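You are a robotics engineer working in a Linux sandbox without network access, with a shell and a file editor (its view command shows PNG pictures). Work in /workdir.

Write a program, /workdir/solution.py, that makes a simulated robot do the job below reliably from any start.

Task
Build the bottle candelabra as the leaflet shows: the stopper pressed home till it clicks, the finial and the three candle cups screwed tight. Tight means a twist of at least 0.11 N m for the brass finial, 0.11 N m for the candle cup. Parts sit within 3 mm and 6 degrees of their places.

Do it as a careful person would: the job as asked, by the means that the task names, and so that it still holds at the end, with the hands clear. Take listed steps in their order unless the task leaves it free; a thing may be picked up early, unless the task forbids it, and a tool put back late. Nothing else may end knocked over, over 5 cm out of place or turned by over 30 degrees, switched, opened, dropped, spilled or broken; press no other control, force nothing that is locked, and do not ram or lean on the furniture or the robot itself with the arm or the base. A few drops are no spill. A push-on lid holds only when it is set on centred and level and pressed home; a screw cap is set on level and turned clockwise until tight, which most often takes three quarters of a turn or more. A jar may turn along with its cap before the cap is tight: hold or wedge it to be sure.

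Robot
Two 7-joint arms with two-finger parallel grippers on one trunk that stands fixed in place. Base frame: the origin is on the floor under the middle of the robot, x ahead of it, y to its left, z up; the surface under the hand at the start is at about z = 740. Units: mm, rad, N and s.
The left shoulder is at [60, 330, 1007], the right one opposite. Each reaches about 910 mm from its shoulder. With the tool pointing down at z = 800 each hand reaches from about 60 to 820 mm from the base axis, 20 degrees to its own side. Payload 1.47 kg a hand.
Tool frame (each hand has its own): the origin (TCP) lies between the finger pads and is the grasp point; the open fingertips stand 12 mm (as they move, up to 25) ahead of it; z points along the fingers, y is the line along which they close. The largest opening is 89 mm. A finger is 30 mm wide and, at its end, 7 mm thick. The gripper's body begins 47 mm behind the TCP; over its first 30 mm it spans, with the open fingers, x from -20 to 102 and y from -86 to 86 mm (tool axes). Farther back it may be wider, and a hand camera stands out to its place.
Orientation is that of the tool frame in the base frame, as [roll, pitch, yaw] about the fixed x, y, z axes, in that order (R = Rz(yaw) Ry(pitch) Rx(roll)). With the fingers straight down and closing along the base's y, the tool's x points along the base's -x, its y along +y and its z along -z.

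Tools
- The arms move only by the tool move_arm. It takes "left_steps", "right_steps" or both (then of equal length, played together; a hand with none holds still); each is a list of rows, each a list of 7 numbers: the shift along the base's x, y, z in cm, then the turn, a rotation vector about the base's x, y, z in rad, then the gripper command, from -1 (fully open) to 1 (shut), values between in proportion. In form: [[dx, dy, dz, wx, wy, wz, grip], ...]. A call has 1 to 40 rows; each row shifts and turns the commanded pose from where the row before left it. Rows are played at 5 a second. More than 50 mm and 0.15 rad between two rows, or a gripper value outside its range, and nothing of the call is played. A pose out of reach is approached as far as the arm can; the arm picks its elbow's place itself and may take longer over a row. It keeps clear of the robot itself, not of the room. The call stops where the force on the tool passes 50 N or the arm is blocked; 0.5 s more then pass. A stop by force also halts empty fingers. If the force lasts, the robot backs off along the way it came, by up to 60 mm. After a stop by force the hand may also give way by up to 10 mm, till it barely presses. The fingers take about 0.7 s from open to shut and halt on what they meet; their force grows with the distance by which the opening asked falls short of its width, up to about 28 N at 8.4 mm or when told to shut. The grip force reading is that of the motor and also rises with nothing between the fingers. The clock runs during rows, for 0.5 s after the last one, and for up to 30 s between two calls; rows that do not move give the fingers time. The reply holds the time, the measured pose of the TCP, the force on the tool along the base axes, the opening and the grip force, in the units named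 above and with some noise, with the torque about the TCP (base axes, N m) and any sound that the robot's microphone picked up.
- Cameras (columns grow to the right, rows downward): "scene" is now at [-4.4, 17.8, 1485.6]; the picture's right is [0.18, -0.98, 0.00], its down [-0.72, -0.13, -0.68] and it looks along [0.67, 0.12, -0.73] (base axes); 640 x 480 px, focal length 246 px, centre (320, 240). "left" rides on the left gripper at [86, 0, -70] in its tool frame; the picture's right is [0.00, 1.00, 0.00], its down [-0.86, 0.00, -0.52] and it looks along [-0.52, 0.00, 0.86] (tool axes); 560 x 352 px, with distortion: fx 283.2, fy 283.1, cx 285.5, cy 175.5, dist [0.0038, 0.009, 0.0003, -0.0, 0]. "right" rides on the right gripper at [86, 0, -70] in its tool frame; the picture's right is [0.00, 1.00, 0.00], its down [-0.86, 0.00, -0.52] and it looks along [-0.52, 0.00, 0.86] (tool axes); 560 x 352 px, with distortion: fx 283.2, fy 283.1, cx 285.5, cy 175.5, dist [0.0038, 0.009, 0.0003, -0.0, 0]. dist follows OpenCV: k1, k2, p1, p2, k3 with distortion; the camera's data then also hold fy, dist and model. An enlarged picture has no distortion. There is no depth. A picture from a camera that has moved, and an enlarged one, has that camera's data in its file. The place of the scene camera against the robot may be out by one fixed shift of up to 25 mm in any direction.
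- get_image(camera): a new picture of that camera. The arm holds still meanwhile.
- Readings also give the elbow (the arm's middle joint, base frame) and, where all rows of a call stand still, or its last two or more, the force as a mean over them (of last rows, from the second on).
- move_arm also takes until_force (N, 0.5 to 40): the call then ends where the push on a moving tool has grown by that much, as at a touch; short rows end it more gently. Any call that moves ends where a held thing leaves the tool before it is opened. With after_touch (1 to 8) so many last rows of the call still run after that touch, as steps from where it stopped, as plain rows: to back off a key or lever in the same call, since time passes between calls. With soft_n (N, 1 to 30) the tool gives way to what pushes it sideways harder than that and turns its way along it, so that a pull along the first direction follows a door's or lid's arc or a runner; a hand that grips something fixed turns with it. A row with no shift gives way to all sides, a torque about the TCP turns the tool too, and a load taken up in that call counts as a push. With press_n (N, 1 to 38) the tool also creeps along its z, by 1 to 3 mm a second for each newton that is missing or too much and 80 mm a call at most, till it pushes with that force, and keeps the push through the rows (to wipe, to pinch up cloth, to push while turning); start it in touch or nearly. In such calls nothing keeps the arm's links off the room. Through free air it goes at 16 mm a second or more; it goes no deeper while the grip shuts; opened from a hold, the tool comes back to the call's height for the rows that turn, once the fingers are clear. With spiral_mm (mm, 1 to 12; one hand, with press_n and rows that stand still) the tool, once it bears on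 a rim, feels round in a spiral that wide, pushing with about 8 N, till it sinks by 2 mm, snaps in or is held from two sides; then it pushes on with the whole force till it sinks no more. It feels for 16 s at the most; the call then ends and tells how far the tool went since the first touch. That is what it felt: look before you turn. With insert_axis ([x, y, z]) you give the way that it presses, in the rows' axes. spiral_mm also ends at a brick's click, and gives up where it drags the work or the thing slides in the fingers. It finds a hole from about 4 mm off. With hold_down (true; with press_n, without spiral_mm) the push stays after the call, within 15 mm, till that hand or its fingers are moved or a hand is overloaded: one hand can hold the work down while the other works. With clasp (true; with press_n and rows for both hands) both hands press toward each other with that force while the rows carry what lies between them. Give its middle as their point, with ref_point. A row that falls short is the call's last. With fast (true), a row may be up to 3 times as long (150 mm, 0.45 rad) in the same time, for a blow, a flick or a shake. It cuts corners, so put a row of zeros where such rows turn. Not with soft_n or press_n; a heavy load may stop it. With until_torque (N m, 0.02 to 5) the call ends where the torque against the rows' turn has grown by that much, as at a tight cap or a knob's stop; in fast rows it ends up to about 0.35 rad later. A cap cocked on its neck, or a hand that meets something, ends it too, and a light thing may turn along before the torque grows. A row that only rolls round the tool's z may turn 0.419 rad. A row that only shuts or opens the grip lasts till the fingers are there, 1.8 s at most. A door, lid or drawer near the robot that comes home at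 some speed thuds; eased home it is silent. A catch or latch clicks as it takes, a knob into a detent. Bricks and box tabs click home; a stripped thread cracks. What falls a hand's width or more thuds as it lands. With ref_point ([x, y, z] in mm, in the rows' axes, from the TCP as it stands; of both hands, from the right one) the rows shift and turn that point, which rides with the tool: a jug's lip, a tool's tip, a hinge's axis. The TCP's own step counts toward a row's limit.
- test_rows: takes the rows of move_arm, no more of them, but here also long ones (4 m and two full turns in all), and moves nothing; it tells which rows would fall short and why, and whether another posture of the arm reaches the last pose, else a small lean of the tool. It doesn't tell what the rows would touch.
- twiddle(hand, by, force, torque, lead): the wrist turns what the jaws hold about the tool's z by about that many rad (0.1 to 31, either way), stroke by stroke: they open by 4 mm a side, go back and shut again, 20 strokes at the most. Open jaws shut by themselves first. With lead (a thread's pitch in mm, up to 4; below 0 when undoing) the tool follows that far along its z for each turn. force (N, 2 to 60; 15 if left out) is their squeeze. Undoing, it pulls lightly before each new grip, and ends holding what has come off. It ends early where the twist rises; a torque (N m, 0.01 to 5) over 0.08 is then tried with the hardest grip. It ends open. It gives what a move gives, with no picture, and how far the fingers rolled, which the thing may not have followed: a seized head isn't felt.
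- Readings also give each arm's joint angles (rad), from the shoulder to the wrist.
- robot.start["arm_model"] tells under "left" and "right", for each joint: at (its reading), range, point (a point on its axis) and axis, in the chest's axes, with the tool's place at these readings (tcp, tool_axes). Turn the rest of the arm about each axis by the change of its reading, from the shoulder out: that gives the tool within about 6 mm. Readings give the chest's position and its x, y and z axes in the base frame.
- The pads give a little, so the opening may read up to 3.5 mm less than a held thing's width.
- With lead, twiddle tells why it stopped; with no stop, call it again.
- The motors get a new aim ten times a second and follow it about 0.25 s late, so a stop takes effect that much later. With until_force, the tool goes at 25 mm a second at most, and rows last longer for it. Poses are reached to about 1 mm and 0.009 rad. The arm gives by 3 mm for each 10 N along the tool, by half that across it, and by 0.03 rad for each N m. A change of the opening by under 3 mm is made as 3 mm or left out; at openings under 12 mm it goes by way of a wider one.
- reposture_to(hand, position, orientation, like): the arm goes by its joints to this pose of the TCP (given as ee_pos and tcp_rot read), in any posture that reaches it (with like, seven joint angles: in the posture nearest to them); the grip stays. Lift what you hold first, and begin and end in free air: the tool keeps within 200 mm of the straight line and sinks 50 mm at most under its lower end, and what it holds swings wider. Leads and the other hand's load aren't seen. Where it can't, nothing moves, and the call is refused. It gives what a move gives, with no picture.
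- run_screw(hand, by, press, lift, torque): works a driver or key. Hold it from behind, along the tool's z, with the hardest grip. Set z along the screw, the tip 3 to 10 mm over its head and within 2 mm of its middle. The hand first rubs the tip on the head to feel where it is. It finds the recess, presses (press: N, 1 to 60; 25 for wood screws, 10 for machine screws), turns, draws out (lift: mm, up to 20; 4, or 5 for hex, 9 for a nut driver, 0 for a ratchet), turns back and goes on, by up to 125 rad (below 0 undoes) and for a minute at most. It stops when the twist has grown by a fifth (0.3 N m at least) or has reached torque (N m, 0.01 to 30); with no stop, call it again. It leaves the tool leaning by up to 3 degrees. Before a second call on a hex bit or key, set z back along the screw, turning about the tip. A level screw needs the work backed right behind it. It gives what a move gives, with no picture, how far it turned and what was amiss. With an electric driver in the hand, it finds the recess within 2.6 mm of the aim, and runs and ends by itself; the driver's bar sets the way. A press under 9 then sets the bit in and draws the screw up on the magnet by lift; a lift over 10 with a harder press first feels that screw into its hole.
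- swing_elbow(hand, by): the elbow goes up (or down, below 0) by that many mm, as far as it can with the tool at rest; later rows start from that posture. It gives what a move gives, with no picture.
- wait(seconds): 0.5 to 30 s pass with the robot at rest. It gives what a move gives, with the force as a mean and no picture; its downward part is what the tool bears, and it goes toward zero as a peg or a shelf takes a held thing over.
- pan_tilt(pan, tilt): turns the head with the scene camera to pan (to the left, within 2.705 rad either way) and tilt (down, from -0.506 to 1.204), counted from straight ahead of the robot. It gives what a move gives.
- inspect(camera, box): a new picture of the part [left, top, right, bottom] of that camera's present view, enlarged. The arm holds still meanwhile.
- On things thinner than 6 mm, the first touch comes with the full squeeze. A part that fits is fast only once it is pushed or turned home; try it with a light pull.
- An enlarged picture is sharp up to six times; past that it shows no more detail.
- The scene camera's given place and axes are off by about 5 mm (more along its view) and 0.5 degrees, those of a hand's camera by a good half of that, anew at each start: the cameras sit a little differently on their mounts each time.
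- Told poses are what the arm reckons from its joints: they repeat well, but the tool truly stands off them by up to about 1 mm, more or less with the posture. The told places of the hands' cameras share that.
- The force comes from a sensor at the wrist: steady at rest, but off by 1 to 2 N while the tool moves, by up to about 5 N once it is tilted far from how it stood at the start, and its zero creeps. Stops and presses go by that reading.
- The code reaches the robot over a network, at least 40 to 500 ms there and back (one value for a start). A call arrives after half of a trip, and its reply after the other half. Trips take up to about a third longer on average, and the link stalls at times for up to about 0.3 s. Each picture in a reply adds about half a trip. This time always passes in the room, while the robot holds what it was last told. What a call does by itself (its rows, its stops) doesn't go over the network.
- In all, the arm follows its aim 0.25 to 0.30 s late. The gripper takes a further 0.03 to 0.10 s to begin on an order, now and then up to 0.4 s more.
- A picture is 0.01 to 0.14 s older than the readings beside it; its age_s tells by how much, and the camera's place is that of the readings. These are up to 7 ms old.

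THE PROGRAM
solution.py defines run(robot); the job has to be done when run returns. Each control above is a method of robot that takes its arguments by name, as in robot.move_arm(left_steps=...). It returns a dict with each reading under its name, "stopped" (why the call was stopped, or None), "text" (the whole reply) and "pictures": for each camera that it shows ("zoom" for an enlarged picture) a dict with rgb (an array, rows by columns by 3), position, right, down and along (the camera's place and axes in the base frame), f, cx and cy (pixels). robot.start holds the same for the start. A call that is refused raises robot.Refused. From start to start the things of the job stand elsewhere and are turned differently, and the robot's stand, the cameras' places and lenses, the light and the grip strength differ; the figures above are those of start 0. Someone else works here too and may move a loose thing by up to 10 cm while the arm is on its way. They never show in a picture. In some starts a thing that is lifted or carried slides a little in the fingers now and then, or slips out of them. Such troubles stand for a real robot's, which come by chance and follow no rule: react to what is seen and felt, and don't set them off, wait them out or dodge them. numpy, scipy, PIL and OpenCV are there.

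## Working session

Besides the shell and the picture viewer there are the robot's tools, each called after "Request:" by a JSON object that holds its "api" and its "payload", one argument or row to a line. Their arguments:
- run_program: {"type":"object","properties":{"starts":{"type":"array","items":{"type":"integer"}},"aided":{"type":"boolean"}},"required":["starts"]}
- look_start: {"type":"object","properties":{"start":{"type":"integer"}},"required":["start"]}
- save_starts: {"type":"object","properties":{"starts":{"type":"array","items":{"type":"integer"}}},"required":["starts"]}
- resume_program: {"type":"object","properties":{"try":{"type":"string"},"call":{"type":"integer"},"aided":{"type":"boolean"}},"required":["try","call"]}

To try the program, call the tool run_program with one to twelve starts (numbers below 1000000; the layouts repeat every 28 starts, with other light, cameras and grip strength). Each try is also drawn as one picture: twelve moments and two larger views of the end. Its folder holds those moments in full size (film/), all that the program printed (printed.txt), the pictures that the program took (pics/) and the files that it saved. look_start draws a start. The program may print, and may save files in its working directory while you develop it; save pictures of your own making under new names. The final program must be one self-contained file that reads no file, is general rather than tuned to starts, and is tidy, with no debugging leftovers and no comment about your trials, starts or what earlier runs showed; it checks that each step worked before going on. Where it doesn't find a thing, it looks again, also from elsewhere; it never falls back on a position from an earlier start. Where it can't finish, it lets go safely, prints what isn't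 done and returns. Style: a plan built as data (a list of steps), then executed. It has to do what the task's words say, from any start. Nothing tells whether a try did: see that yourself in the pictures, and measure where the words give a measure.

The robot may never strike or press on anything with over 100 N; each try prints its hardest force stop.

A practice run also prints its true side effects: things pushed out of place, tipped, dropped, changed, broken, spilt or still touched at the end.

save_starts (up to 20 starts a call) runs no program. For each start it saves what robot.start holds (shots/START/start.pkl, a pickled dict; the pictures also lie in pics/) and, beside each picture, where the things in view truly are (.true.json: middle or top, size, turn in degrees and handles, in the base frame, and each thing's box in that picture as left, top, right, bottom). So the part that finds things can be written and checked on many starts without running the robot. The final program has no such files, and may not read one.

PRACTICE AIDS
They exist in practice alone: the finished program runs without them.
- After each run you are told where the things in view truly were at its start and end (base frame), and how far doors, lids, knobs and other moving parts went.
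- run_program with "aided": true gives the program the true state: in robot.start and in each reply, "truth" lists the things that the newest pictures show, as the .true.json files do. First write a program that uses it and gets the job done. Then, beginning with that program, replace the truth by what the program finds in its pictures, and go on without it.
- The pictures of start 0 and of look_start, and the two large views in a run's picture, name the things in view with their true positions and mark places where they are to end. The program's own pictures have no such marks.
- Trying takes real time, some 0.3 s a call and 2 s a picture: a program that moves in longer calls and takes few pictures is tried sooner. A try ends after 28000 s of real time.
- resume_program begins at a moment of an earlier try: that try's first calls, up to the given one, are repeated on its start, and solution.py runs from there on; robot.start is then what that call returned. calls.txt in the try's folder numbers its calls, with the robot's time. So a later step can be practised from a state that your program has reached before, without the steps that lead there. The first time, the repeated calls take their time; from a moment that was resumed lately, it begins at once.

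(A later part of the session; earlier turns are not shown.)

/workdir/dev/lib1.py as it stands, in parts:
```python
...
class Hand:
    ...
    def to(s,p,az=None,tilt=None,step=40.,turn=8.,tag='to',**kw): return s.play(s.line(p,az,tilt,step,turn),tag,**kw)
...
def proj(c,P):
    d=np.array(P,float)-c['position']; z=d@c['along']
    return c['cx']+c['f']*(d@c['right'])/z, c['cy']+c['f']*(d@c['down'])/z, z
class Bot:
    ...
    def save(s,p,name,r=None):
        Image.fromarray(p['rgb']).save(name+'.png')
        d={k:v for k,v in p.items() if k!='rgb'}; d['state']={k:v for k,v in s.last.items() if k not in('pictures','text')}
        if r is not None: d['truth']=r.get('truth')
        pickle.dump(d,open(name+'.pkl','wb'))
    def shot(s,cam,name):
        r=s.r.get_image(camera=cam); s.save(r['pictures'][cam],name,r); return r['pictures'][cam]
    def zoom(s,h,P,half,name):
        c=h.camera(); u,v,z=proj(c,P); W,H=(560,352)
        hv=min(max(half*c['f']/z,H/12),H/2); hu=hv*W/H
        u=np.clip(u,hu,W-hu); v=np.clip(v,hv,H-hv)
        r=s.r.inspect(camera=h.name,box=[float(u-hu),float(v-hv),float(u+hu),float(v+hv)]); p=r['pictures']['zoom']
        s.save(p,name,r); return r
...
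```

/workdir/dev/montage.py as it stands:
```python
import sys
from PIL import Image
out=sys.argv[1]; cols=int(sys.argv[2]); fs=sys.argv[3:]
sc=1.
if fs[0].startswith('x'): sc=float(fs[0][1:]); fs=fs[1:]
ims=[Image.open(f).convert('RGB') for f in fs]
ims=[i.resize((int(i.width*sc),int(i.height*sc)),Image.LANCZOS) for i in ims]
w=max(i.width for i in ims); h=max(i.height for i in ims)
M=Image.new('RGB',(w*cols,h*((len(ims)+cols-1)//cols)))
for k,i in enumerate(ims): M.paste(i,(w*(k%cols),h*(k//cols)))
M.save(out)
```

View /workdir/start0/pics/000_scene.png

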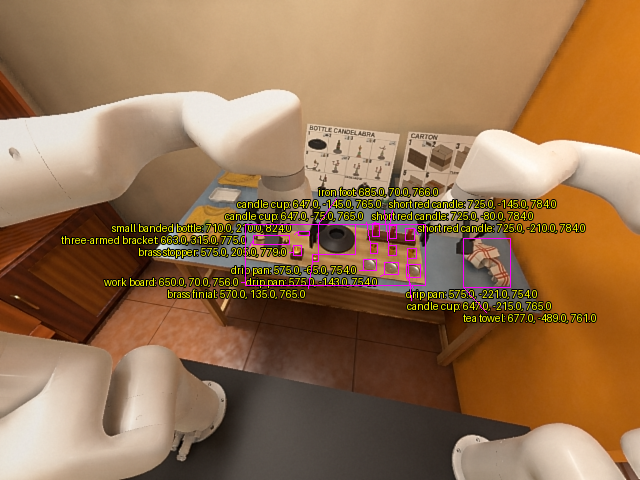

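```bash
cd /workdir; cat runs/016_start1/printed.txt | cut -c1-230 | head -120; ls runs/016_start1 runs/005_start1 runs/006_start1; cat shots/1/pics/*scene.true.json | head -c 3000
```

```text
[273.5] by l p=[ 634.5  279.5 1048. ] e=[-0.3 -1.  -0.2] az=-60.1 t=89.7 F=[ 0.1 -0.3  0.2] T=[0.11, -0.03, 0.03] w=40.6 gf=0.0  
[274.3] by r p=[ 755.3   61.1 1000.5] e=[ 0.2 -0.3  1.7] az=69.8 t=41.8 F=[-0.5  0.3 -0.2] T=[-0.06, -0.02, -0.06] w=26.1 gf=27.7  
[275.1] by r p=[755.2  61.3 999.3] e=[ 0.1 -0.1  1.5] az=69.7 t=41.8 F=[-0.1  0.4  0. ] T=[-0.09, -0.07, -0.07] w=26.1 gf=27.9  
[275.9] by r p=[755.3  61.3 999.2] e=[ 0.2 -0.1  2.4] az=69.7 t=41.8 F=[0.  0.5 1.9] T=[-0.11, -0.03, -0.09] w=26.1 gf=27.7  
   T three-armed bracket [703.0, 68.0, 939.0] yaw -91.0 tilt 0 [920.0, 958.0]
   T candle cup [757.0, 67.0, 972.0] yaw 40.0 tilt 0 [955.0, 988.0]
[278.2] stroke r p=[751.5  63.9 999.2] e=[0. 0. 0.] az=20.1 t=42.1 F=[ 0.5 -0.9  1.1] T=[-0.13, -0.27, -0.03] w=26.1 gf=27.7 stopped in row 8 (right hand): the torque grew by the amount asked; the commande 
   T three-armed bracket [703.0, 68.0, 939.0] yaw -92.0 tilt 0 [919.0, 959.0]
   T candle cup [757.0, 67.0, 972.0] yaw -10.0 tilt 0 [956.0, 989.0]
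[279.4] grip r p=[751.6  63.9 999. ] e=[ 0.1  0.  -0.2] az=20.1 t=42.1 F=[-0.6 -0.2  0.5] T=[0.0, -0.02, 0.0] w=37.8 gf=0.0  
[281.4] back r p=[755.2  61.3 998.9] e=[-0.9  0.4 -0.3] az=70.1 t=41.9 F=[-0.5  0.   0.4] T=[-0.04, -0.03, -0.06] w=37.8 gf=0.2  
[282.6] grip r p=[756.   60.5 999.5] e=[-0.1 -0.4  0.3] az=70.2 t=41.9 F=[-0.4 -0.5  0.9] T=[-0.04, -0.13, -0.06] w=25.7 gf=27.9  
[283.8] tight r p=[755.4  60.7 999.2] e=[-0.2 -0.3  0. ] az=66.2 t=42.0 F=[-0.3 -0.3  0.3] T=[-0.01, -0.08, -0.07] w=25.7 gf=27.7  
[284.8] tight r p=[755.   60.8 999.1] e=[-0.2 -0.3 -0.1] az=62.1 t=42.0 F=[-0.6  0.1  0.7] T=[-0.02, -0.04, -0.07] w=25.7 gf=27.8  
[285.8] tight r p=[754.7  61.2 999.3] e=[-0.  -0.   0.1] az=58.2 t=42.0 F=[-0.5 -0.1  0.4] T=[-0.07, -0.04, -0.07] w=25.7 gf=28.1  
[286.8] tight r p=[754.3  61.3 999.3] e=[-0.  -0.1  0.1] az=54.3 t=42.0 F=[-0.4 -0.1  0.2] T=[-0.01, -0.07, -0.07] w=25.7 gf=27.7  
[287.9] tight r p=[754.2  61.4 999.3] e=[ 0.3 -0.2  0.1] az=50.2 t=42.0 F=[-0.5  0.   0.2] T=[-0.03, -0.05, -0.05] w=25.7 gf=27.4  
[288.9] tight r p=[754.   61.4 999.1] e=[ 0.5 -0.4 -0.1] az=46.1 t=42.0 F=[-0.6  0.   0.3] T=[-0.04, -0.07, -0.04] w=25.7 gf=27.4  
[289.9] tight r p=[753.7  61.7 999.1] e=[ 0.5 -0.4 -0.1] az=42.2 t=42.0 F=[-0.5 -0.2  0.4] T=[-0.06, -0.07, -0.05] w=25.7 gf=28.0  
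[290.9] tight r p=[753.5  61.9 999.1] e=[ 0.7 -0.5 -0.1] az=38.1 t=42.0 F=[-0.8  0.1  0.5] T=[-0.06, -0.05, -0.07] w=25.7 gf=27.5  
[291.9] tight r p=[753.1  62.1 999.4] e=[ 0.6 -0.6  0.2] az=34.3 t=42.0 F=[-0.3  0.1  0.3] T=[-0.05, -0.1, -0.05] w=25.7 gf=27.9  
[292.9] tight r p=[752.5  62.8 999.5] e=[ 0.3 -0.2  0.3] az=30.2 t=42.1 F=[-0.2 -0.4  0.5] T=[-0.07, -0.07, -0.04] w=25.7 gf=28.1  
[293.9] tight r p=[752.4  63.3 999.5] e=[ 0.5 -0.1  0.3] az=26.3 t=42.1 F=[-0.5 -0.1  0.4] T=[-0.05, -0.08, -0.05] w=25.7 gf=28.1  
[294.9] tight r p=[752.1  63.5 999.5] e=[ 0.5 -0.2  0.3] az=22.0 t=42.1 F=[ 0.  -0.3  0.6] T=[-0.01, -0.03, -0.01] w=25.7 gf=28.1  
   T three-armed bracket [703.0, 68.0, 939.0] yaw -92.0 tilt 0 [920.0, 958.0]
   T candle cup [757.0, 66.0, 972.0] yaw -58.0 tilt 0 [955.0, 988.0]
[296.3] grip r p=[752.1  63.6 999.5] e=[ 0.5 -0.1  0.3] az=22.0 t=42.1 F=[-0.9  0.   0.5] T=[-0.03, -0.04, -0.04] w=44.9 gf=0.1  
[297.3] by r p=[ 751.3   63.6 1049.2] e=[-0.3 -0.1  0. ] az=21.9 t=42.1 F=[-0.9  0.1  0.2] T=[-0.02, -0.06, -0.05] w=44.9 gf=0.1  
[299.1] to r p=[ 700.   -80.3 1050. ] e=[ 0.  -0.3  0. ] az=29.9 t=42.0 F=[-0.9  0.   0.2] T=[-0.03, -0.05, -0.06] w=44.9 gf=0.0  
[300.7] to r p=[719.4 -82.3 873. ] e=[-0.1  0.9  0.6] az=30.0 t=42.1 F=[-0.7  0.1  0.5] T=[-0.05, -0.02, -0.04] w=44.9 gf=0.1  
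[302.1] to r p=[718.9 -82.7 812.6] e=[-0.6  0.5  0.2] az=30.0 t=42.0 F=[-0.7  0.   0.3] T=[-0.02, -0.03, -0.03] w=44.9 gf=0.0  
[303.3] grip r p=[719.1 -83.2 812.6] e=[-0.4 -0.   0.2] az=29.9 t=42.0 F=[-0.4 -1.1  0.2] T=[-0.06, -0.09, -0.05] w=18.7 gf=27.8  
[304.5] by r p=[718.8 -83.  841.8] e=[-0.7  0.2 -0.6] az=29.9 t=42.0 F=[-0.8 -0.2  0.5] T=[-0.03, -0.01, -0.04] w=18.7 gf=28.3  
[306.4] by r p=[ 718.9  -83.2 1062.2] e=[-0.6 -0.  -0.2] az=29.9 t=41.9 F=[-0.5  0.2  0.3] T=[-0.06, -0.01, -0.06] w=18.7 gf=27.9  
   T candle cup [758.0, 66.0, 972.0] yaw -58.0 tilt 0 [955.0, 988.0]
[308.0] to r p=[ 751.8   63.1 1063.6] e=[-0.1 -0.2  0. ] az=30.0 t=42.1 F=[-0.9  0.1  0.1] T=[-0.03, -0.06, -0.06] w=18.7 gf=27.7  
[309.0] to r p=[ 751.5   63.5 1054.5] e=[-0.4  0.2  0.9] az=30.0 t=42.0 F=[-0.8  0.   0.2] T=[-0.02, -0.04, -0.04] w=18.7 gf=28.4  
   T short red candle [757.0, 67.0, 1026.0] yaw 0.0 tilt 1 [990.0, 1061.0]
   T candle cup [758.0, 66.0, 972.0] yaw -58.0 tilt 0 [955.0, 988.0]
[310.8] by r p=[ 751.7   63.4 1050.8] e=[-0.2  0.1  0.2] az=30.0 t=42.0 F=[-0.9  0.   0.3] T=[-0.03, -0.04, -0.05] w=18.7 gf=28.2  
[312.0] by r p=[ 751.8   63.5 1047.3] e=[-0.1  0.2 -0.3] az=30.0 t=42.0 F=[-0.7  0.   0.5] T=[-0.05, -0.01, -0.04] w=18.7 gf=27.7  
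[313.2] by r p=[ 751.6   63.3 1044.7] e=[-0.3  0.   0.1] az=30.0 t=42.0 F=[-0.8  0.1  0.4] T=[-0.06, -0.02, -0.06] w=18.7 gf=28.2  
[314.4] by r p=[ 751.7   63.5 1041.6] e=[-0.2  0.2  0. ] az=30.0 t=42.0 F=[-0.7  0.   0.3] T=[-0.04, -0.03, -0.04] w=18.7 gf=28.1  
[315.6] by r p=[ 751.8   63.6 1038.6] e=[-0.1  0.3  0. ] az=30.0 t=42.0 F=[-0.6  0.   0.4] T=[-0.06, 0.0, -0.03] w=18.7 gf=27.9  
[316.8] by r p=[ 752.    63.5 1036.1] e=[0.1 0.2 0.5] az=30.0 t=42.0 F=[-0.6 -0.2  0.4] T=[-0.02, 0.0, -0.02] w=18.7 gf=27.5  
[318.1] by r p=[ 751.9   63.5 1032.6] e=[0.  0.2 0. ] az=30.0 t=42.0 F=[-0.8  0.1  0.4] T=[-0.05, -0.03, -0.05] w=18.7 gf=27.7  
[319.3] by r p=[ 751.9   63.7 1031.7] e=[0.  0.4 2.1] az=30.0 t=42.2 F=[-0.5 -0.1  2.5] T=[-0.02, -0.03, -0.04] w=18.7 gf=28.3  
[320.6] by r p=[ 752.2   63.5 1031.5] e=[0.3 0.2 4.9] az=30.0 t=42.1 F=[0.1 0.  5.6] T=[-0.06, -0.06, -0.07] w=18.7 gf=27.5  
[321.9] by r p=[ 752.1   63.3 1031.4] e=[0.2 0.  7.8] az=29.9 t=42.4 F=[0.7 0.  8.1] T=[-0.02, -0.04, -0.04] w=18.7 gf=28.0  
   T three-armed bracket [704.0, 68.0, 939.0] yaw -92.0 tilt 0 [919.0, 958.0]
   T short red candle [757.0, 67.0, 1003.0] yaw 0.0 tilt 1 [968.0, 1038.0]
   T candle cup [758.0, 66.0, 971.0] yaw -58.0 tilt 0 [955.0, 988.0]
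[323.6] grip r p=[ 751.9   63.2 1031.4] e=[ 0.  -0.1  7.8] az=29.9 t=42.4 F=[-0.6  0.   0.5] T=[-0.03, -0.01, -0.04] w=39.8 gf=0.2  
[324.8] by r p=[ 751.4   63.4 1074.1] e=[-0.5  0.1  0.5] az=29.9 t=41.9 F=[-0.7 -0.1  0.6] T=[-0.02, -0.01, -0.04] w=39.8 gf=0.0  
   T three-armed bracket [704.0, 68.0, 939.0] yaw -92.0 tilt 0 [920.0, 958.0]
   T short red candle [757.0, 67.0, 1003.0] yaw 0.0 tilt 0 [968.0, 1038.0]
   T candle cup [758.0, 66.0, 972.0] yaw -58.0 tilt 0 [955.0, 988.0]
runs/005_start1:
bottle.pkl
bottle.png
bracket.pkl
bracket.png
calls.txt
candle.pkl
candle.png
cup.pkl
cup.png
film
film.png
finial.pkl
finial.png
foot.pkl
foot.png
leaf.pkl
leaf.png
leaf_a.pkl
leaf_a.png
leaf_b.pkl
leaf_b.png
pan.pkl
pan.png
pics
printed.txt
r_bottle.png
r_bracket.png
r_candle.png
r_cup.png
r_finial.png
r_foot.png
r_leaf.png
r_leaf_a.png
r_leaf_b.png
r_pan.png
r_stopper.png
r_v1.png
r_v2.png
r_v3.png
solution.py
stopper.pkl
stopper.png
v1.pkl
v1.png
v2.pkl
v2.png
v3.pkl
v3.png

runs/006_start1:
bottle.pkl
bottle.png
bracket.pkl
bracket.png
calls.txt
candle.pkl
candle.png
cup.pkl
cup.png
film
film.png
fing30.pkl
fing30.png
fing89.pkl
fing89.png
finial.pkl
finial.png
foot.pkl
foot.png
neck.pkl
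neck.png
pan.pkl
pan.png
pics
printed.txt
r_bottle.png
r_bracket.png
r_candle.png
r_cup.png
r_fing30.png
r_finial.png
r_foot.png
r_neck.png
r_pan.png
r_stopper.png
side0.pkl
side0.png
solution.py
stopper.pkl
stopper.png

runs/016_start1:
calls.txt
can0.pkl
can0.png
can0r.pkl
can0r.png
can1.pkl
can1.png
can2.pkl
can2.png
cup2.pkl
cup2.png
cup3.pkl
cup3.png
film
film.png
pics
printed.txt
solution.py
{"time_s": 0.0, "things": [{"name": "small banded bottle", "centre": [710.0, 210.0, 824.0], "size": [58.0, 58.0, 150.0], "yaw": 0.0, "tilt": 0, "foot_top_z": [749.0, 899.0], "box": [274, 199, 288, 240]}, {"name": "three-armed bracket", "centre": [663.0, 315.0, 775.0], "size": [145.0, 128.0, 38.0], "yaw": -90.0, "tilt": 0, "foot_top_z": [756.0, 794.0], "box": [220, 237, 264, 252]}, {"name": "drip pan", "centre": [575.0, -65.0, 754.0], "size": [48.0, 47.0, 11.0], "yaw": 0.0, "tilt": 0, "foot_top_z": [749.0, 760.0], "box": [350, 262, 366, 276]}, {"name": "short red candle", "centre": [725.0, -80.0, 784.0], "size": [19.0, 19.0, 70.0], "yaw": 0.0, "tilt": 0, "foot_top_z": [749.0, 819.0], "box": [360, 221, 367, 236]}, {"name": "drip pan", "centre": [575.0, -143.0, 754.0], "size": [48.0, 47.0, 11.0], "yaw": 0.0, "tilt": 0, "foot_top_z": [749.0, 760.0], "box": [375, 264, 391, 278]}, {"name": "short red candle", "centre": [725.0, -145.0, 784.0], "size": [19.0, 19.0, 70.0], "yaw": 0.0, "tilt": 0, "foot_top_z": [749.0, 819.0], "box": [378, 223, 386, 237]}, {"name": "drip pan", "centre": [575.0, -221.0, 754.0], "size": [48.0, 47.0, 11.0], "yaw": 0.0, "tilt": 0, "foot_top_z": [749.0, 760.0], "box": [400, 266, 416, 280]}, {"name": "short red candle", "centre": [725.0, -210.0, 784.0], "size": [19.0, 19.0, 70.0], "yaw": 0.0, "tilt": 0, "foot_top_z": [749.0, 819.0], "box": [397, 224, 406, 238]},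 {"name": "brass stopper", "centre": [575.0, 205.0, 779.0], "size": [30.0, 30.0, 56.0], "yaw": 0.0, "tilt": 0, "foot_top_z": [751.0, 807.0], "box": [268, 252, 278, 263]}, {"name": "brass finial", "centre": [570.0, 135.0, 765.0], "size": [22.0, 21.0, 32.0], "yaw": 0.0, "tilt": 0, "foot_top_z": [749.0, 781.0], "box": [292, 260, 299, 270]}, {"name": "candle cup", "centre": [647.0, -75.0, 765.0], "size": [26.0, 26.0, 33.0], "yaw": 0.0, "tilt": 0, "foot_top_z": [749.0, 782.0], "box": [357, 244, 366, 256]}, {"name": "candle cup", "centre": [647.0, -145.0, 765.0], "size": [26.0, 26.0, 33.0], "yaw": 0.0, "tilt": 0, "foot_top_z": [749.0, 782.0], "box": [379, 245, 388, 257]}, {"name": "candle cup", "centre": [647.0, -215.0, 765.0], "size": [26.0, 26.0, 33.0], "yaw": 0.0, "tilt": 0, "foot_top_z": [749.0, 782.0], "box": [400, 247, 409, 259]}, {"name": "work board", "centre": [650.0, 70.0, 756.0], "size": [660.0, 240.0, 33.0], "yaw": -90.0, "tilt": 0, "foot_top_z": [740.0, 773.0], "box": [211, 224, 422, 288]}, {"name": "iron foot", "centre": [685.0, 70.0, 766.0], "size": [150.0, 150.0, 35.0], "yaw": -90.0, "tilt": 0, "foot_top_z": [749.0, 784.0], "box": [297, 225, 341, 259]}]}
```

```bash
cd /workdir; python dev/montage.py pics/m1.png 3 x0.75 runs/006_start1/{stopper,finial,bracket,bottle,neck,foot,pan,cup,candle}.png; python dev/montage.py pics/m2.png 3 x0.75 runs/005_start1/{v1,stopper,finial,bracket,bottle,foot,pan,cup,candle}.png
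```

```text
(no output)
```

View /workdir/pics/m1.png

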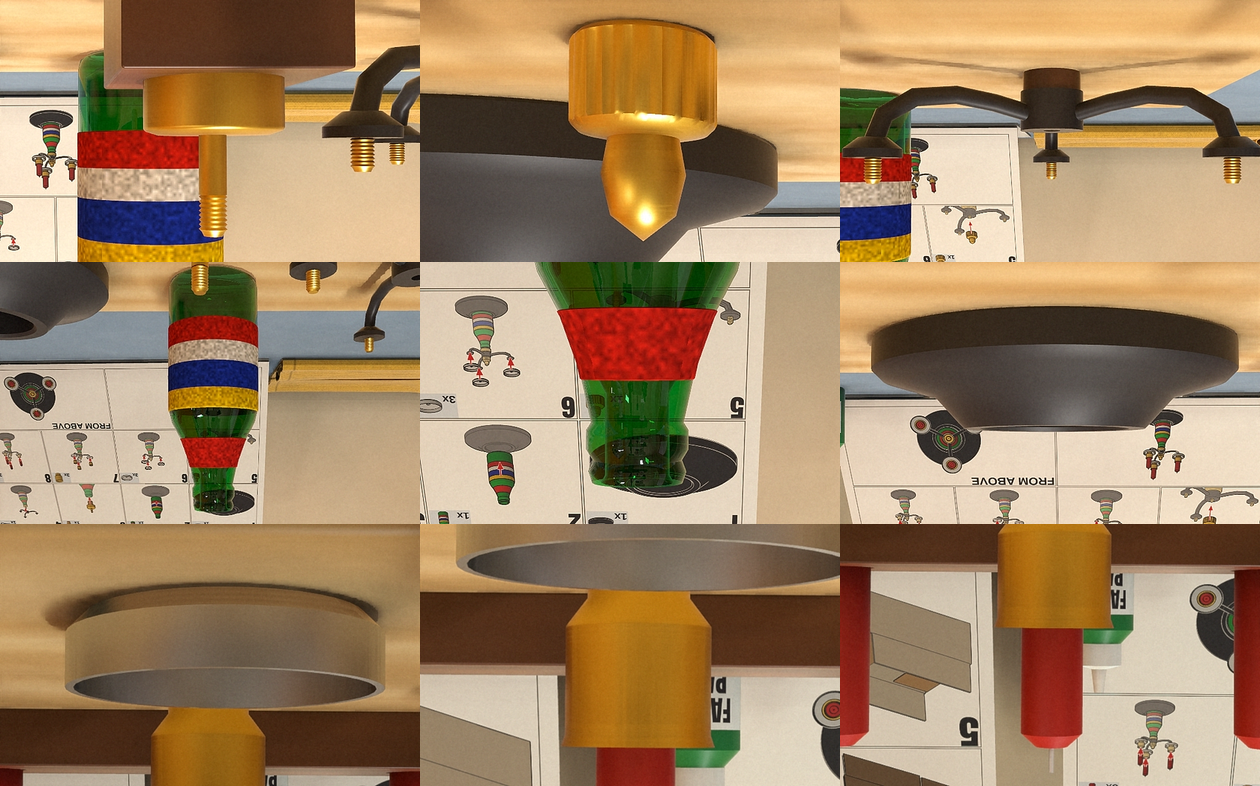

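View /workdir/pics/m2.png

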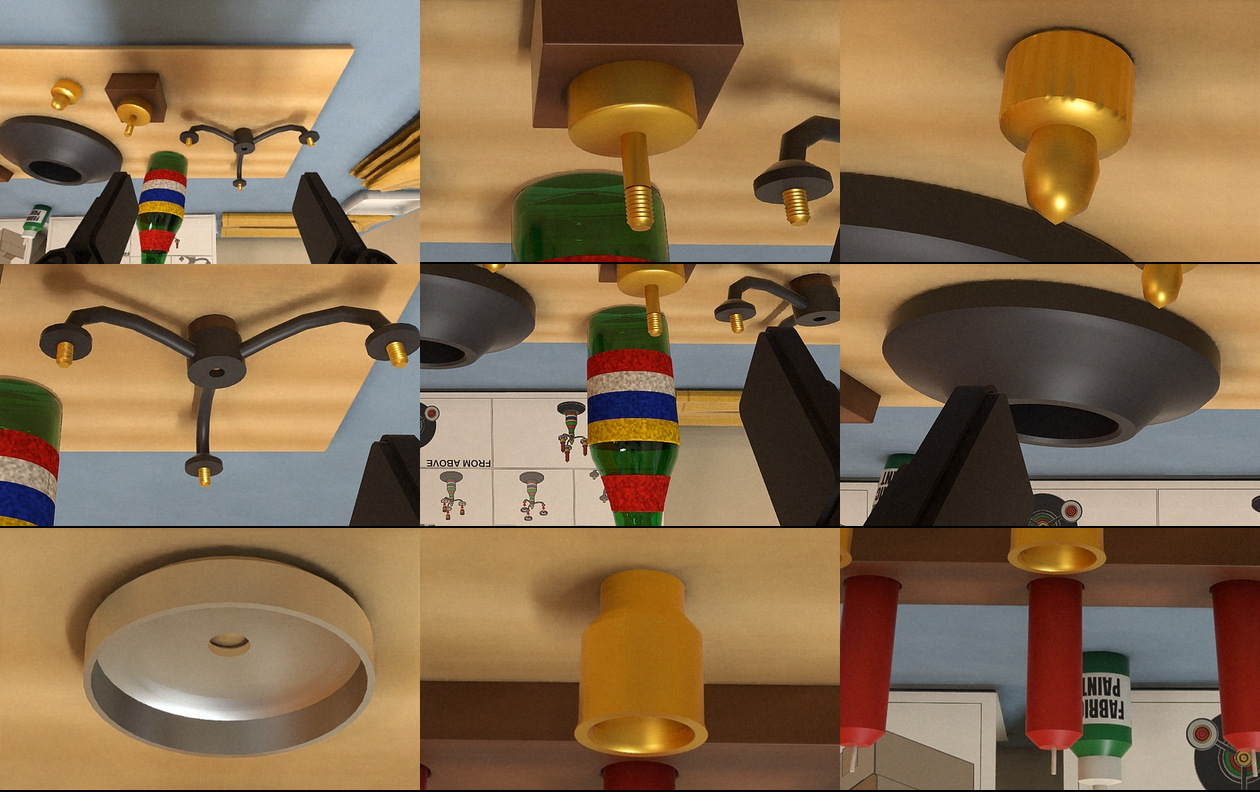

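```bash
cd /workdir; cat > dev/e13.py <<'EOF'
def run(robot):
    b=Bot(robot); L,R=b.L,b.R
    L.to([420,480,1050],0,42); R.to([420,-480,1050],0,42)
    b.last=robot.pan_tilt(pan=0.,tilt=.84)
    c=b.shot('scene','scene')
    for k,y in enumerate((-250,70,390)):
        u,v,z=proj(c,[650,y,760]); hu=230*c['f']/z; hv=hu*.75
        r=robot.inspect(camera='scene',box=[float(u-hu),float(v-hv),float(u+hu),float(v+hv)]); b.save(r['pictures']['zoom'],f'sz{k}',r)
    L.to([500,230,1030],0,42); R.to([500,-130,1030],0,42)
    b.shot('left','l0'); b.shot('right','r0')
    b.zoom(L,[650,230,760],130,'l1'); b.zoom(R,[650,-130,760],130,'r1')
EOF
cat dev/lib1.py dev/e13.py > solution.py
```

```text
(no output)
```

Request:
{"api": "run_program", "payload": {
  "starts": [0,2,3,4,5,6],
  "aided": true
}}

```text
start 0: the program ran to its end; ended at 25 s after 13 calls; force stops 0; side effects: none; picture: runs/017_start0/film.png
truly, at the start (base frame, mm): small banded bottle middle [710.0, 210.0, 824.0], turned 0.0 degrees; three-armed bracket middle [663.0, 315.0, 775.0], turned -90.0 degrees; drip pan middle [575.0, -65.0, 754.0], turned 0.0 degrees; short red candle middle [725.0, -80.0, 784.0], turned 0.0 degrees; drip pan middle [575.0, -143.0, 754.0], turned 0.0 degrees; short red candle middle [725.0, -145.0, 784.0], turned 0.0 degrees; drip pan middle [575.0, -221.0, 754.0], turned 0.0 degrees; short red candle middle [725.0, -210.0, 784.0], turned 0.0 degrees; brass stopper middle [575.0, 205.0, 779.0], turned 0.0 degrees; brass finial middle [570.0, 135.0, 765.0], turned 0.0 degrees; candle cup middle [647.0, -75.0, 765.0], turned 0.0 degrees; candle cup middle [647.0, -145.0, 765.0], turned 0.0 degrees; candle cup middle [647.0, -215.0, 765.0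], turned 0.0 degrees; tea towel middle [677.0, -489.0, 761.0], its own corners [[565.0, -495.0, 741.0], [656.0, -537.0, 741.0], [805.0, -512.0, 741.0], [662.0, -516.0, 799.0]], 20% lying open; work board middle [650.0, 70.0, 756.0], turned -90.0 degrees; iron foot middle [685.0, 70.0, 766.0], turned -90.0 degrees
truly, at the end (base frame, mm): small banded bottle middle [710.0, 210.0, 824.0], turned 0.0 degrees; three-armed bracket middle [663.0, 315.0, 775.0], turned -90.0 degrees; drip pan middle [575.0, -65.0, 754.0], turned 0.0 degrees; short red candle middle [725.0, -80.0, 784.0], turned 0.0 degrees; drip pan middle [575.0, -143.0, 754.0], turned 0.0 degrees; short red candle middle [725.0, -145.0, 784.0], turned 0.0 degrees; drip pan middle [575.0, -221.0, 754.0], turned 0.0 degrees; short red candle middle [725.0, -210.0, 784.0], turned 0.0 degrees; brass stopper middle [575.0, 205.0, 779.0], turned 0.0 degrees; brass finial middle [570.0, 135.0, 765.0], turned 0.0 degrees; candle cup middle [647.0, -75.0, 765.0], turned 0.0 degrees; candle cup middle [647.0, -145.0, 765.0], turned 0.0 degrees; candle cup middle [647.0, -215.0, 765.0], turned 0.0 degrees; iron foot middle [685.0, 70.0, 766.0], turned -90.0 degrees; work board middle [650.0, 70.0, 756.0], turned -90.0 degrees
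[5.6] to l p=[ 419.9  480.8 1048.8] e=[-0.1  0.8 -1.2] az=0.1 t=41.8 F=[ 0.  -0.6  0. ] T=[0.09, 0.04, 0.05] w=88.7 gf=0.1  
[11.4] to r p=[ 419.9 -480.1 1049.1] e=[-0.1 -0.1 -0.9] az=-0.1 t=42.1 F=[ 0.9  0.9 -0.7] T=[-0.1, 0.01, -0.1] w=88.7 gf=0.0  
[19.1] to l p=[ 499.6  230.9 1028.6] e=[-0.4  0.9 -1.4] az=0.0 t=41.8 F=[ 0.  -0.4  0. ] T=[0.06, 0.06, 0.03] w=88.7 gf=0.1  
[21.8] to r p=[ 500.  -129.4 1029.7] e=[ 0.   0.6 -0.3] az=-0.2 t=42.1 F=[ 0.7  0.9 -0.2] T=[-0.09, 0.06, -0.1] w=88.7 gf=0.1

start 2: the program ran to its end; ended at 19 s after 13 calls; force stops 0; side effects: none; picture: runs/017_start2/film.png
truly, at the start (base frame, mm): small banded bottle middle [710.0, 210.0, 824.0], turned 0.0 degrees; three-armed bracket middle [663.0, 315.0, 775.0], turned -90.0 degrees; drip pan middle [575.0, -65.0, 754.0], turned 0.0 degrees; short red candle middle [725.0, -80.0, 784.0], turned 0.0 degrees; drip pan middle [575.0, -143.0, 754.0], turned 0.0 degrees; short red candle middle [725.0, -145.0, 784.0], turned 0.0 degrees; drip pan middle [575.0, -221.0, 754.0], turned 0.0 degrees; short red candle middle [725.0, -210.0, 784.0], turned 0.0 degrees; brass stopper middle [575.0, 205.0, 779.0], turned 0.0 degrees; brass finial middle [570.0, 135.0, 765.0], turned 0.0 degrees; candle cup middle [647.0, -75.0, 765.0], turned 0.0 degrees; candle cup middle [647.0, -145.0, 765.0], turned 0.0 degrees; candle cup middle [647.0, -215.0, 765.0], turned 0.0 degrees; work board middle [650.0, 70.0, 756.0], turned -90.0 degrees; iron foot middle [685.0, 70.0, 766.0], turned -90.0 degrees
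truly, at the end (base frame, mm): small banded bottle middle [710.0, 210.0, 824.0], turned 0.0 degrees; three-armed bracket middle [663.0, 315.0, 775.0], turned -90.0 degrees; drip pan middle [575.0, -65.0, 754.0], turned 0.0 degrees; short red candle middle [725.0, -80.0, 784.0], turned 0.0 degrees; drip pan middle [575.0, -143.0, 754.0], turned 0.0 degrees; short red candle middle [725.0, -145.0, 784.0], turned 0.0 degrees; drip pan middle [575.0, -221.0, 754.0], turned 0.0 degrees; short red candle middle [725.0, -210.0, 784.0], turned 0.0 degrees; brass stopper middle [575.0, 205.0, 779.0], turned 0.0 degrees; brass finial middle [570.0, 135.0, 765.0], turned 0.0 degrees; candle cup middle [647.0, -75.0, 765.0], turned 0.0 degrees; candle cup middle [647.0, -145.0, 765.0], turned 0.0 degrees; candle cup middle [647.0, -215.0, 765.0], turned 0.0 degrees; iron foot middle [685.0, 70.0, 766.0], turned -90.0 degrees; work board middle [650.0, 70.0, 756.0], turned -90.0 degrees
[5.5] to l p=[ 418.2  479.2 1049.3] e=[-1.8 -0.8 -0.7] az=-0.1 t=41.9 F=[-0.4  0.2 -0.1] T=[-0.04, -0.02, -0.01] w=88.8 gf=0.0  
[10.9] to r p=[ 420.6 -481.1 1049.9] e=[ 0.6 -1.1 -0.1] az=-0.2 t=42.0 F=[ 0.1  0.2 -0.3] T=[-0.03, -0.03, -0.01] w=88.8 gf=0.1  
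[15.4] to l p=[ 498.7  229.1 1029.4] e=[-1.3 -0.9 -0.6] az=-0.1 t=41.8 F=[-0.6  0.1  0.2] T=[-0.03, 0.0, -0.02] w=88.8 gf=0.1  
[17.8] to r p=[ 500.7 -130.3 1030.5] e=[ 0.7 -0.3  0.5] az=-0.3 t=41.8 F=[ 0.  -0.1 -0.1] T=[0.01, -0.03, 0.02] w=88.8 gf=0.0

start 3: the program ran to its end; ended at 19 s after 13 calls; force stops 0; side effects: none; picture: runs/017_start3/film.png
truly, at the start (base frame, mm): small banded bottle middle [710.0, 210.0, 824.0], turned 0.0 degrees; three-armed bracket middle [663.0, 315.0, 775.0], turned -90.0 degrees; drip pan middle [575.0, -65.0, 754.0], turned 0.0 degrees; short red candle middle [725.0, -80.0, 784.0], turned 0.0 degrees; drip pan middle [575.0, -143.0, 754.0], turned 0.0 degrees; short red candle middle [725.0, -145.0, 784.0], turned 0.0 degrees; drip pan middle [575.0, -221.0, 754.0], turned 0.0 degrees; short red candle middle [725.0, -210.0, 784.0], turned 0.0 degrees; brass stopper middle [575.0, 205.0, 779.0], turned 0.0 degrees; brass finial middle [570.0, 135.0, 765.0], turned 0.0 degrees; candle cup middle [647.0, -75.0, 765.0], turned 0.0 degrees; candle cup middle [647.0, -145.0, 765.0], turned 0.0 degrees; candle cup middle [647.0, -215.0, 765.0], turned 0.0 degrees; work board middle [650.0, 70.0, 756.0], turned -90.0 degrees; iron foot middle [685.0, 70.0, 766.0], turned -90.0 degrees
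truly, at the end (base frame, mm): small banded bottle middle [710.0, 210.0, 824.0], turned 0.0 degrees; three-armed bracket middle [663.0, 315.0, 775.0], turned -90.0 degrees; drip pan middle [575.0, -65.0, 754.0], turned 0.0 degrees; short red candle middle [725.0, -80.0, 784.0], turned 0.0 degrees; drip pan middle [575.0, -143.0, 754.0], turned 0.0 degrees; short red candle middle [725.0, -145.0, 784.0], turned 0.0 degrees; drip pan middle [575.0, -221.0, 754.0], turned 0.0 degrees; short red candle middle [725.0, -210.0, 784.0], turned 0.0 degrees; brass stopper middle [575.0, 205.0, 779.0], turned 0.0 degrees; brass finial middle [570.0, 135.0, 765.0], turned 0.0 degrees; candle cup middle [647.0, -75.0, 765.0], turned 0.0 degrees; candle cup middle [647.0, -145.0, 765.0], turned 0.0 degrees; candle cup middle [647.0, -215.0, 765.0], turned 0.0 degrees; iron foot middle [685.0, 70.0, 766.0], turned -90.0 degrees; work board middle [650.0, 70.0, 756.0], turned -90.0 degrees
[5.5] to l p=[ 420.2  481.2 1049.8] e=[ 0.2  1.2 -0.2] az=0.1 t=42.2 F=[ 1.1 -0.4  0. ] T=[0.03, 0.11, 0.04] w=88.9 gf=0.0  
[10.9] to r p=[ 418.9 -480.7 1051.3] e=[-1.1 -0.7  1.3] az=-0.1 t=42.0 F=[0.1 0.  0.3] T=[0.0, 0.03, 0.05] w=88.9 gf=0.1  
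[15.4] to l p=[ 500.2  230.3 1029.6] e=[ 0.2  0.3 -0.4] az=0.0 t=42.2 F=[ 0.6 -0.4 -0.1] T=[0.02, 0.06, 0.04] w=88.9 gf=0.0  
[18.6] to r p=[ 499.3 -130.7 1030.9] e=[-0.7 -0.7  0.9] az=0.1 t=42.0 F=[0.5 0.1 0.6] T=[-0.02, 0.11, 0.04] w=88.9 gf=0.0

start 4: the program ran to its end; ended at 19 s after 13 calls; force stops 0; side effects: none; picture: runs/017_start4/film.png
truly, at the start (base frame, mm): small banded bottle middle [710.0, 210.0, 824.0], turned 0.0 degrees; three-armed bracket middle [663.0, 315.0, 775.0], turned -90.0 degrees; drip pan middle [575.0, -65.0, 754.0], turned 0.0 degrees; short red candle middle [725.0, -80.0, 784.0], turned 0.0 degrees; drip pan middle [575.0, -143.0, 754.0], turned 0.0 degrees; short red candle middle [725.0, -145.0, 784.0], turned 0.0 degrees; drip pan middle [575.0, -221.0, 754.0], turned 0.0 degrees; short red candle middle [725.0, -210.0, 784.0], turned 0.0 degrees; brass stopper middle [575.0, 205.0, 779.0], turned 0.0 degrees; brass finial middle [570.0, 135.0, 765.0], turned 0.0 degrees; candle cup middle [647.0, -75.0, 765.0], turned 0.0 degrees; candle cup middle [647.0, -145.0, 765.0], turned 0.0 degrees; candle cup middle [647.0, -215.0, 765.0], turned 0.0 degrees; work board middle [650.0, 70.0, 756.0], turned -90.0 degrees; iron foot middle [685.0, 70.0, 766.0], turned -90.0 degrees
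truly, at the end (base frame, mm): small banded bottle middle [710.0, 210.0, 824.0], turned 0.0 degrees; three-armed bracket middle [663.0, 315.0, 775.0], turned -90.0 degrees; drip pan middle [575.0, -65.0, 754.0], turned 0.0 degrees; short red candle middle [725.0, -80.0, 784.0], turned 0.0 degrees; drip pan middle [575.0, -143.0, 754.0], turned 0.0 degrees; short red candle middle [725.0, -145.0, 784.0], turned 0.0 degrees; drip pan middle [575.0, -221.0, 754.0], turned 0.0 degrees; short red candle middle [725.0, -210.0, 784.0], turned 0.0 degrees; brass stopper middle [575.0, 205.0, 779.0], turned 0.0 degrees; brass finial middle [570.0, 135.0, 765.0], turned 0.0 degrees; candle cup middle [647.0, -75.0, 765.0], turned 0.0 degrees; candle cup middle [647.0, -145.0, 765.0], turned 0.0 degrees; candle cup middle [647.0, -215.0, 765.0], turned 0.0 degrees; iron foot middle [685.0, 70.0, 766.0], turned -90.0 degrees; work board middle [650.0, 70.0, 756.0], turned -90.0 degrees
[5.5] to l p=[ 420.7  480.9 1049.7] e=[ 0.7  0.9 -0.3] az=-0.1 t=42.0 F=[-1.8 -1.6  1.1] T=[0.19, -0.09, 0.16] w=88.8 gf=0.0  
[10.8] to r p=[ 418.8 -479.  1049.8] e=[-1.2  1.  -0.2] az=-0.2 t=42.2 F=[-0.1  0.6  0.2] T=[-0.08, -0.01, -0.03] w=88.8 gf=0.1  
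[15.3] to l p=[ 500.3  230.9 1029.4] e=[ 0.3  0.9 -0.6] az=-0.1 t=42.0 F=[-1.7 -1.9  0.8] T=[0.21, -0.1, 0.2] w=88.8 gf=0.0  
[17.9] to r p=[ 498.9 -129.2 1029.1] e=[-1.1  0.8 -0.9] az=-0.2 t=42.0 F=[-0.2  0.3  0. ] T=[-0.05, -0.02, 0.0] w=88.8 gf=0.0

start 5: the program ran to its end; ended at 20 s after 13 calls; force stops 0; side effects: none; picture: runs/017_start5/film.png
truly, at the start (base frame, mm): small banded bottle middle [710.0, 210.0, 824.0], turned 0.0 degrees; three-armed bracket middle [663.0, 315.0, 775.0], turned -90.0 degrees; drip pan middle [575.0, -65.0, 754.0], turned 0.0 degrees; short red candle middle [725.0, -80.0, 784.0], turned 0.0 degrees; drip pan middle [575.0, -143.0, 754.0], turned 0.0 degrees; short red candle middle [725.0, -145.0, 784.0], turned 0.0 degrees; drip pan middle [575.0, -221.0, 754.0], turned 0.0 degrees; short red candle middle [725.0, -210.0, 784.0], turned 0.0 degrees; brass stopper middle [575.0, 205.0, 779.0], turned 0.0 degrees; brass finial middle [570.0, 135.0, 765.0], turned 0.0 degrees; candle cup middle [647.0, -75.0, 765.0], turned 0.0 degrees; candle cup middle [647.0, -145.0, 765.0], turned 0.0 degrees; candle cup middle [647.0, -215.0, 765.0], turned 0.0 degrees; work board middle [650.0, 70.0, 756.0], turned -90.0 degrees; iron foot middle [685.0, 70.0, 766.0], turned -90.0 degrees
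truly, at the end (base frame, mm): small banded bottle middle [710.0, 210.0, 824.0], turned 0.0 degrees; three-armed bracket middle [663.0, 315.0, 775.0], turned -90.0 degrees; drip pan middle [575.0, -65.0, 754.0], turned 0.0 degrees; short red candle middle [725.0, -80.0, 784.0], turned 0.0 degrees; drip pan middle [575.0, -143.0, 754.0], turned 0.0 degrees; short red candle middle [725.0, -145.0, 784.0], turned 0.0 degrees; drip pan middle [575.0, -221.0, 754.0], turned 0.0 degrees; short red candle middle [725.0, -210.0, 784.0], turned 0.0 degrees; brass stopper middle [575.0, 205.0, 779.0], turned 0.0 degrees; brass finial middle [570.0, 135.0, 765.0], turned 0.0 degrees; candle cup middle [647.0, -75.0, 765.0], turned 0.0 degrees; candle cup middle [647.0, -145.0, 765.0], turned 0.0 degrees; candle cup middle [647.0, -215.0, 765.0], turned 0.0 degrees; iron foot middle [685.0, 70.0, 766.0], turned -90.0 degrees; work board middle [650.0, 70.0, 756.0], turned -90.0 degrees
[5.5] to l p=[ 420.1  480.5 1050.6] e=[0.1 0.5 0.6] az=0.0 t=42.0 F=[ 1.   0.6 -1.6] T=[-0.04, -0.08, -0.01] w=88.8 gf=0.1  
[10.9] to r p=[ 418.8 -478.7 1049.2] e=[-1.2  1.3 -0.8] az=-0.1 t=41.9 F=[0.1 0.  0.2] T=[0.01, 0.02, 0.01] w=88.8 gf=0.1  
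[16.2] to l p=[ 500.7  230.6 1031.1] e=[0.7 0.6 1.1] az=-0.1 t=42.1 F=[ 0.5  0.8 -1.6] T=[-0.06, -0.11, -0.04] w=88.8 gf=0.1  
[18.7] to r p=[ 499.8 -128.5 1028.8] e=[-0.2  1.5 -1.2] az=0.0 t=41.8 F=[ 0.  -0.2  0. ] T=[0.04, -0.02, 0.03] w=88.8 gf=0.0

start 6: the program ran to its end; ended at 22 s after 13 calls; force stops 0; side effects: none; picture: runs/017_start6/film.png
truly, at the start (base frame, mm): small banded bottle middle [710.0, 210.0, 824.0], turned 0.0 degrees; three-armed bracket middle [663.0, 315.0, 775.0], turned -90.0 degrees; drip pan middle [575.0, -65.0, 754.0], turned 0.0 degrees; short red candle middle [725.0, -80.0, 784.0], turned 0.0 degrees; drip pan middle [575.0, -143.0, 754.0], turned 0.0 degrees; short red candle middle [725.0, -145.0, 784.0], turned 0.0 degrees; drip pan middle [575.0, -221.0, 754.0], turned 0.0 degrees; short red candle middle [725.0, -210.0, 784.0], turned 0.0 degrees; brass stopper middle [575.0, 205.0, 779.0], turned 0.0 degrees; brass finial middle [570.0, 135.0, 765.0], turned 0.0 degrees; candle cup middle [647.0, -75.0, 765.0], turned 0.0 degrees; candle cup middle [647.0, -145.0, 765.0], turned 0.0 degrees; candle cup middle [647.0, -215.0, 765.0], turned 0.0 degrees; work board middle [650.0, 70.0, 756.0], turned -90.0 degrees; iron foot middle [685.0, 70.0, 766.0], turned -90.0 degrees
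truly, at the end (base frame, mm): small banded bottle middle [710.0, 210.0, 824.0], turned 0.0 degrees; three-armed bracket middle [663.0, 315.0, 775.0], turned -90.0 degrees; drip pan middle [575.0, -65.0, 754.0], turned 0.0 degrees; short red candle middle [725.0, -80.0, 784.0], turned 0.0 degrees; drip pan middle [575.0, -143.0, 754.0], turned 0.0 degrees; short red candle middle [725.0, -145.0, 784.0], turned 0.0 degrees; drip pan middle [575.0, -221.0, 754.0], turned 0.0 degrees; short red candle middle [725.0, -210.0, 784.0], turned 0.0 degrees; brass stopper middle [575.0, 205.0, 779.0], turned 0.0 degrees; brass finial middle [570.0, 135.0, 765.0], turned 0.0 degrees; candle cup middle [647.0, -75.0, 765.0], turned 0.0 degrees; candle cup middle [647.0, -145.0, 765.0], turned 0.0 degrees; candle cup middle [647.0, -215.0, 765.0], turned 0.0 degrees; iron foot middle [685.0, 70.0, 766.0], turned -90.0 degrees; work board middle [650.0, 70.0, 756.0], turned -90.0 degrees
[5.6] to l p=[ 420.3  479.9 1050.3] e=[ 0.3 -0.1  0.3] az=0.1 t=42.3 F=[-0.3  0.2  0. ] T=[0.0, -0.03, 0.0] w=88.8 gf=0.1  
[11.2] to r p=[ 420.4 -480.  1051.3] e=[0.4 0.  1.3] az=-0.0 t=41.9 F=[-1.6 -0.2 -0.3] T=[0.03, -0.24, -0.02] w=88.8 gf=0.1  
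[17.2] to l p=[ 500.2  229.3 1030. ] e=[ 0.2 -0.7  0. ] az=0.1 t=42.2 F=[-0.3  0.3  0.2] T=[-0.03, -0.01, -0.03] w=88.8 gf=0.1  
[20.1] to r p=[ 500.8 -129.5 1031.8] e=[0.8 0.5 1.8] az=0.1 t=42.2 F=[-1.   0.1 -0.4] T=[0.0, -0.18, -0.04] w=88.8 gf=0.0
```

```bash
cd /workdir; ls -la --time-style=full-iso runs/*/printed.txt | tail -8
```

```text
-rw-r--r-- 1 agent agent  4655 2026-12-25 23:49:47.734042633 +0000 runs/015_start1/printed.txt
-rw-r--r-- 1 agent agent  6654 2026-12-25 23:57:16.282042633 +0000 runs/016_start1/printed.txt
-rw-r--r-- 1 agent agent   506 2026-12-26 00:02:01.938967294 +0000 runs/017_start0/printed.txt
-rw-r--r-- 1 agent agent   515 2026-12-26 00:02:00.534042633 +0000 runs/017_start2/printed.txt
-rw-r--r-- 1 agent agent   498 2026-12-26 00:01:59.748591681 +0000 runs/017_start3/printed.txt
-rw-r--r-- 1 agent agent   511 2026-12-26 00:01:59.720157213 +0000 runs/017_start4/printed.txt
-rw-r--r-- 1 agent agent   503 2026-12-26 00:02:23.146042633 +0000 runs/017_start5/printed.txt
-rw-r--r-- 1 agent agent   503 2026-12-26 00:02:26.430042633 +0000 runs/017_start6/printed.txt
```

```bash
cd /workdir; python dev/montage.py pics/m1.png 3 x0.7 runs/017_start3/{scene,sz0,sz1,sz2,l0,r0}.png; python dev/montage.py pics/m2.png 2 runs/017_start3/{l1,r1}.png runs/017_start4/{l1,r1}.png
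```

```text
(no output)
```

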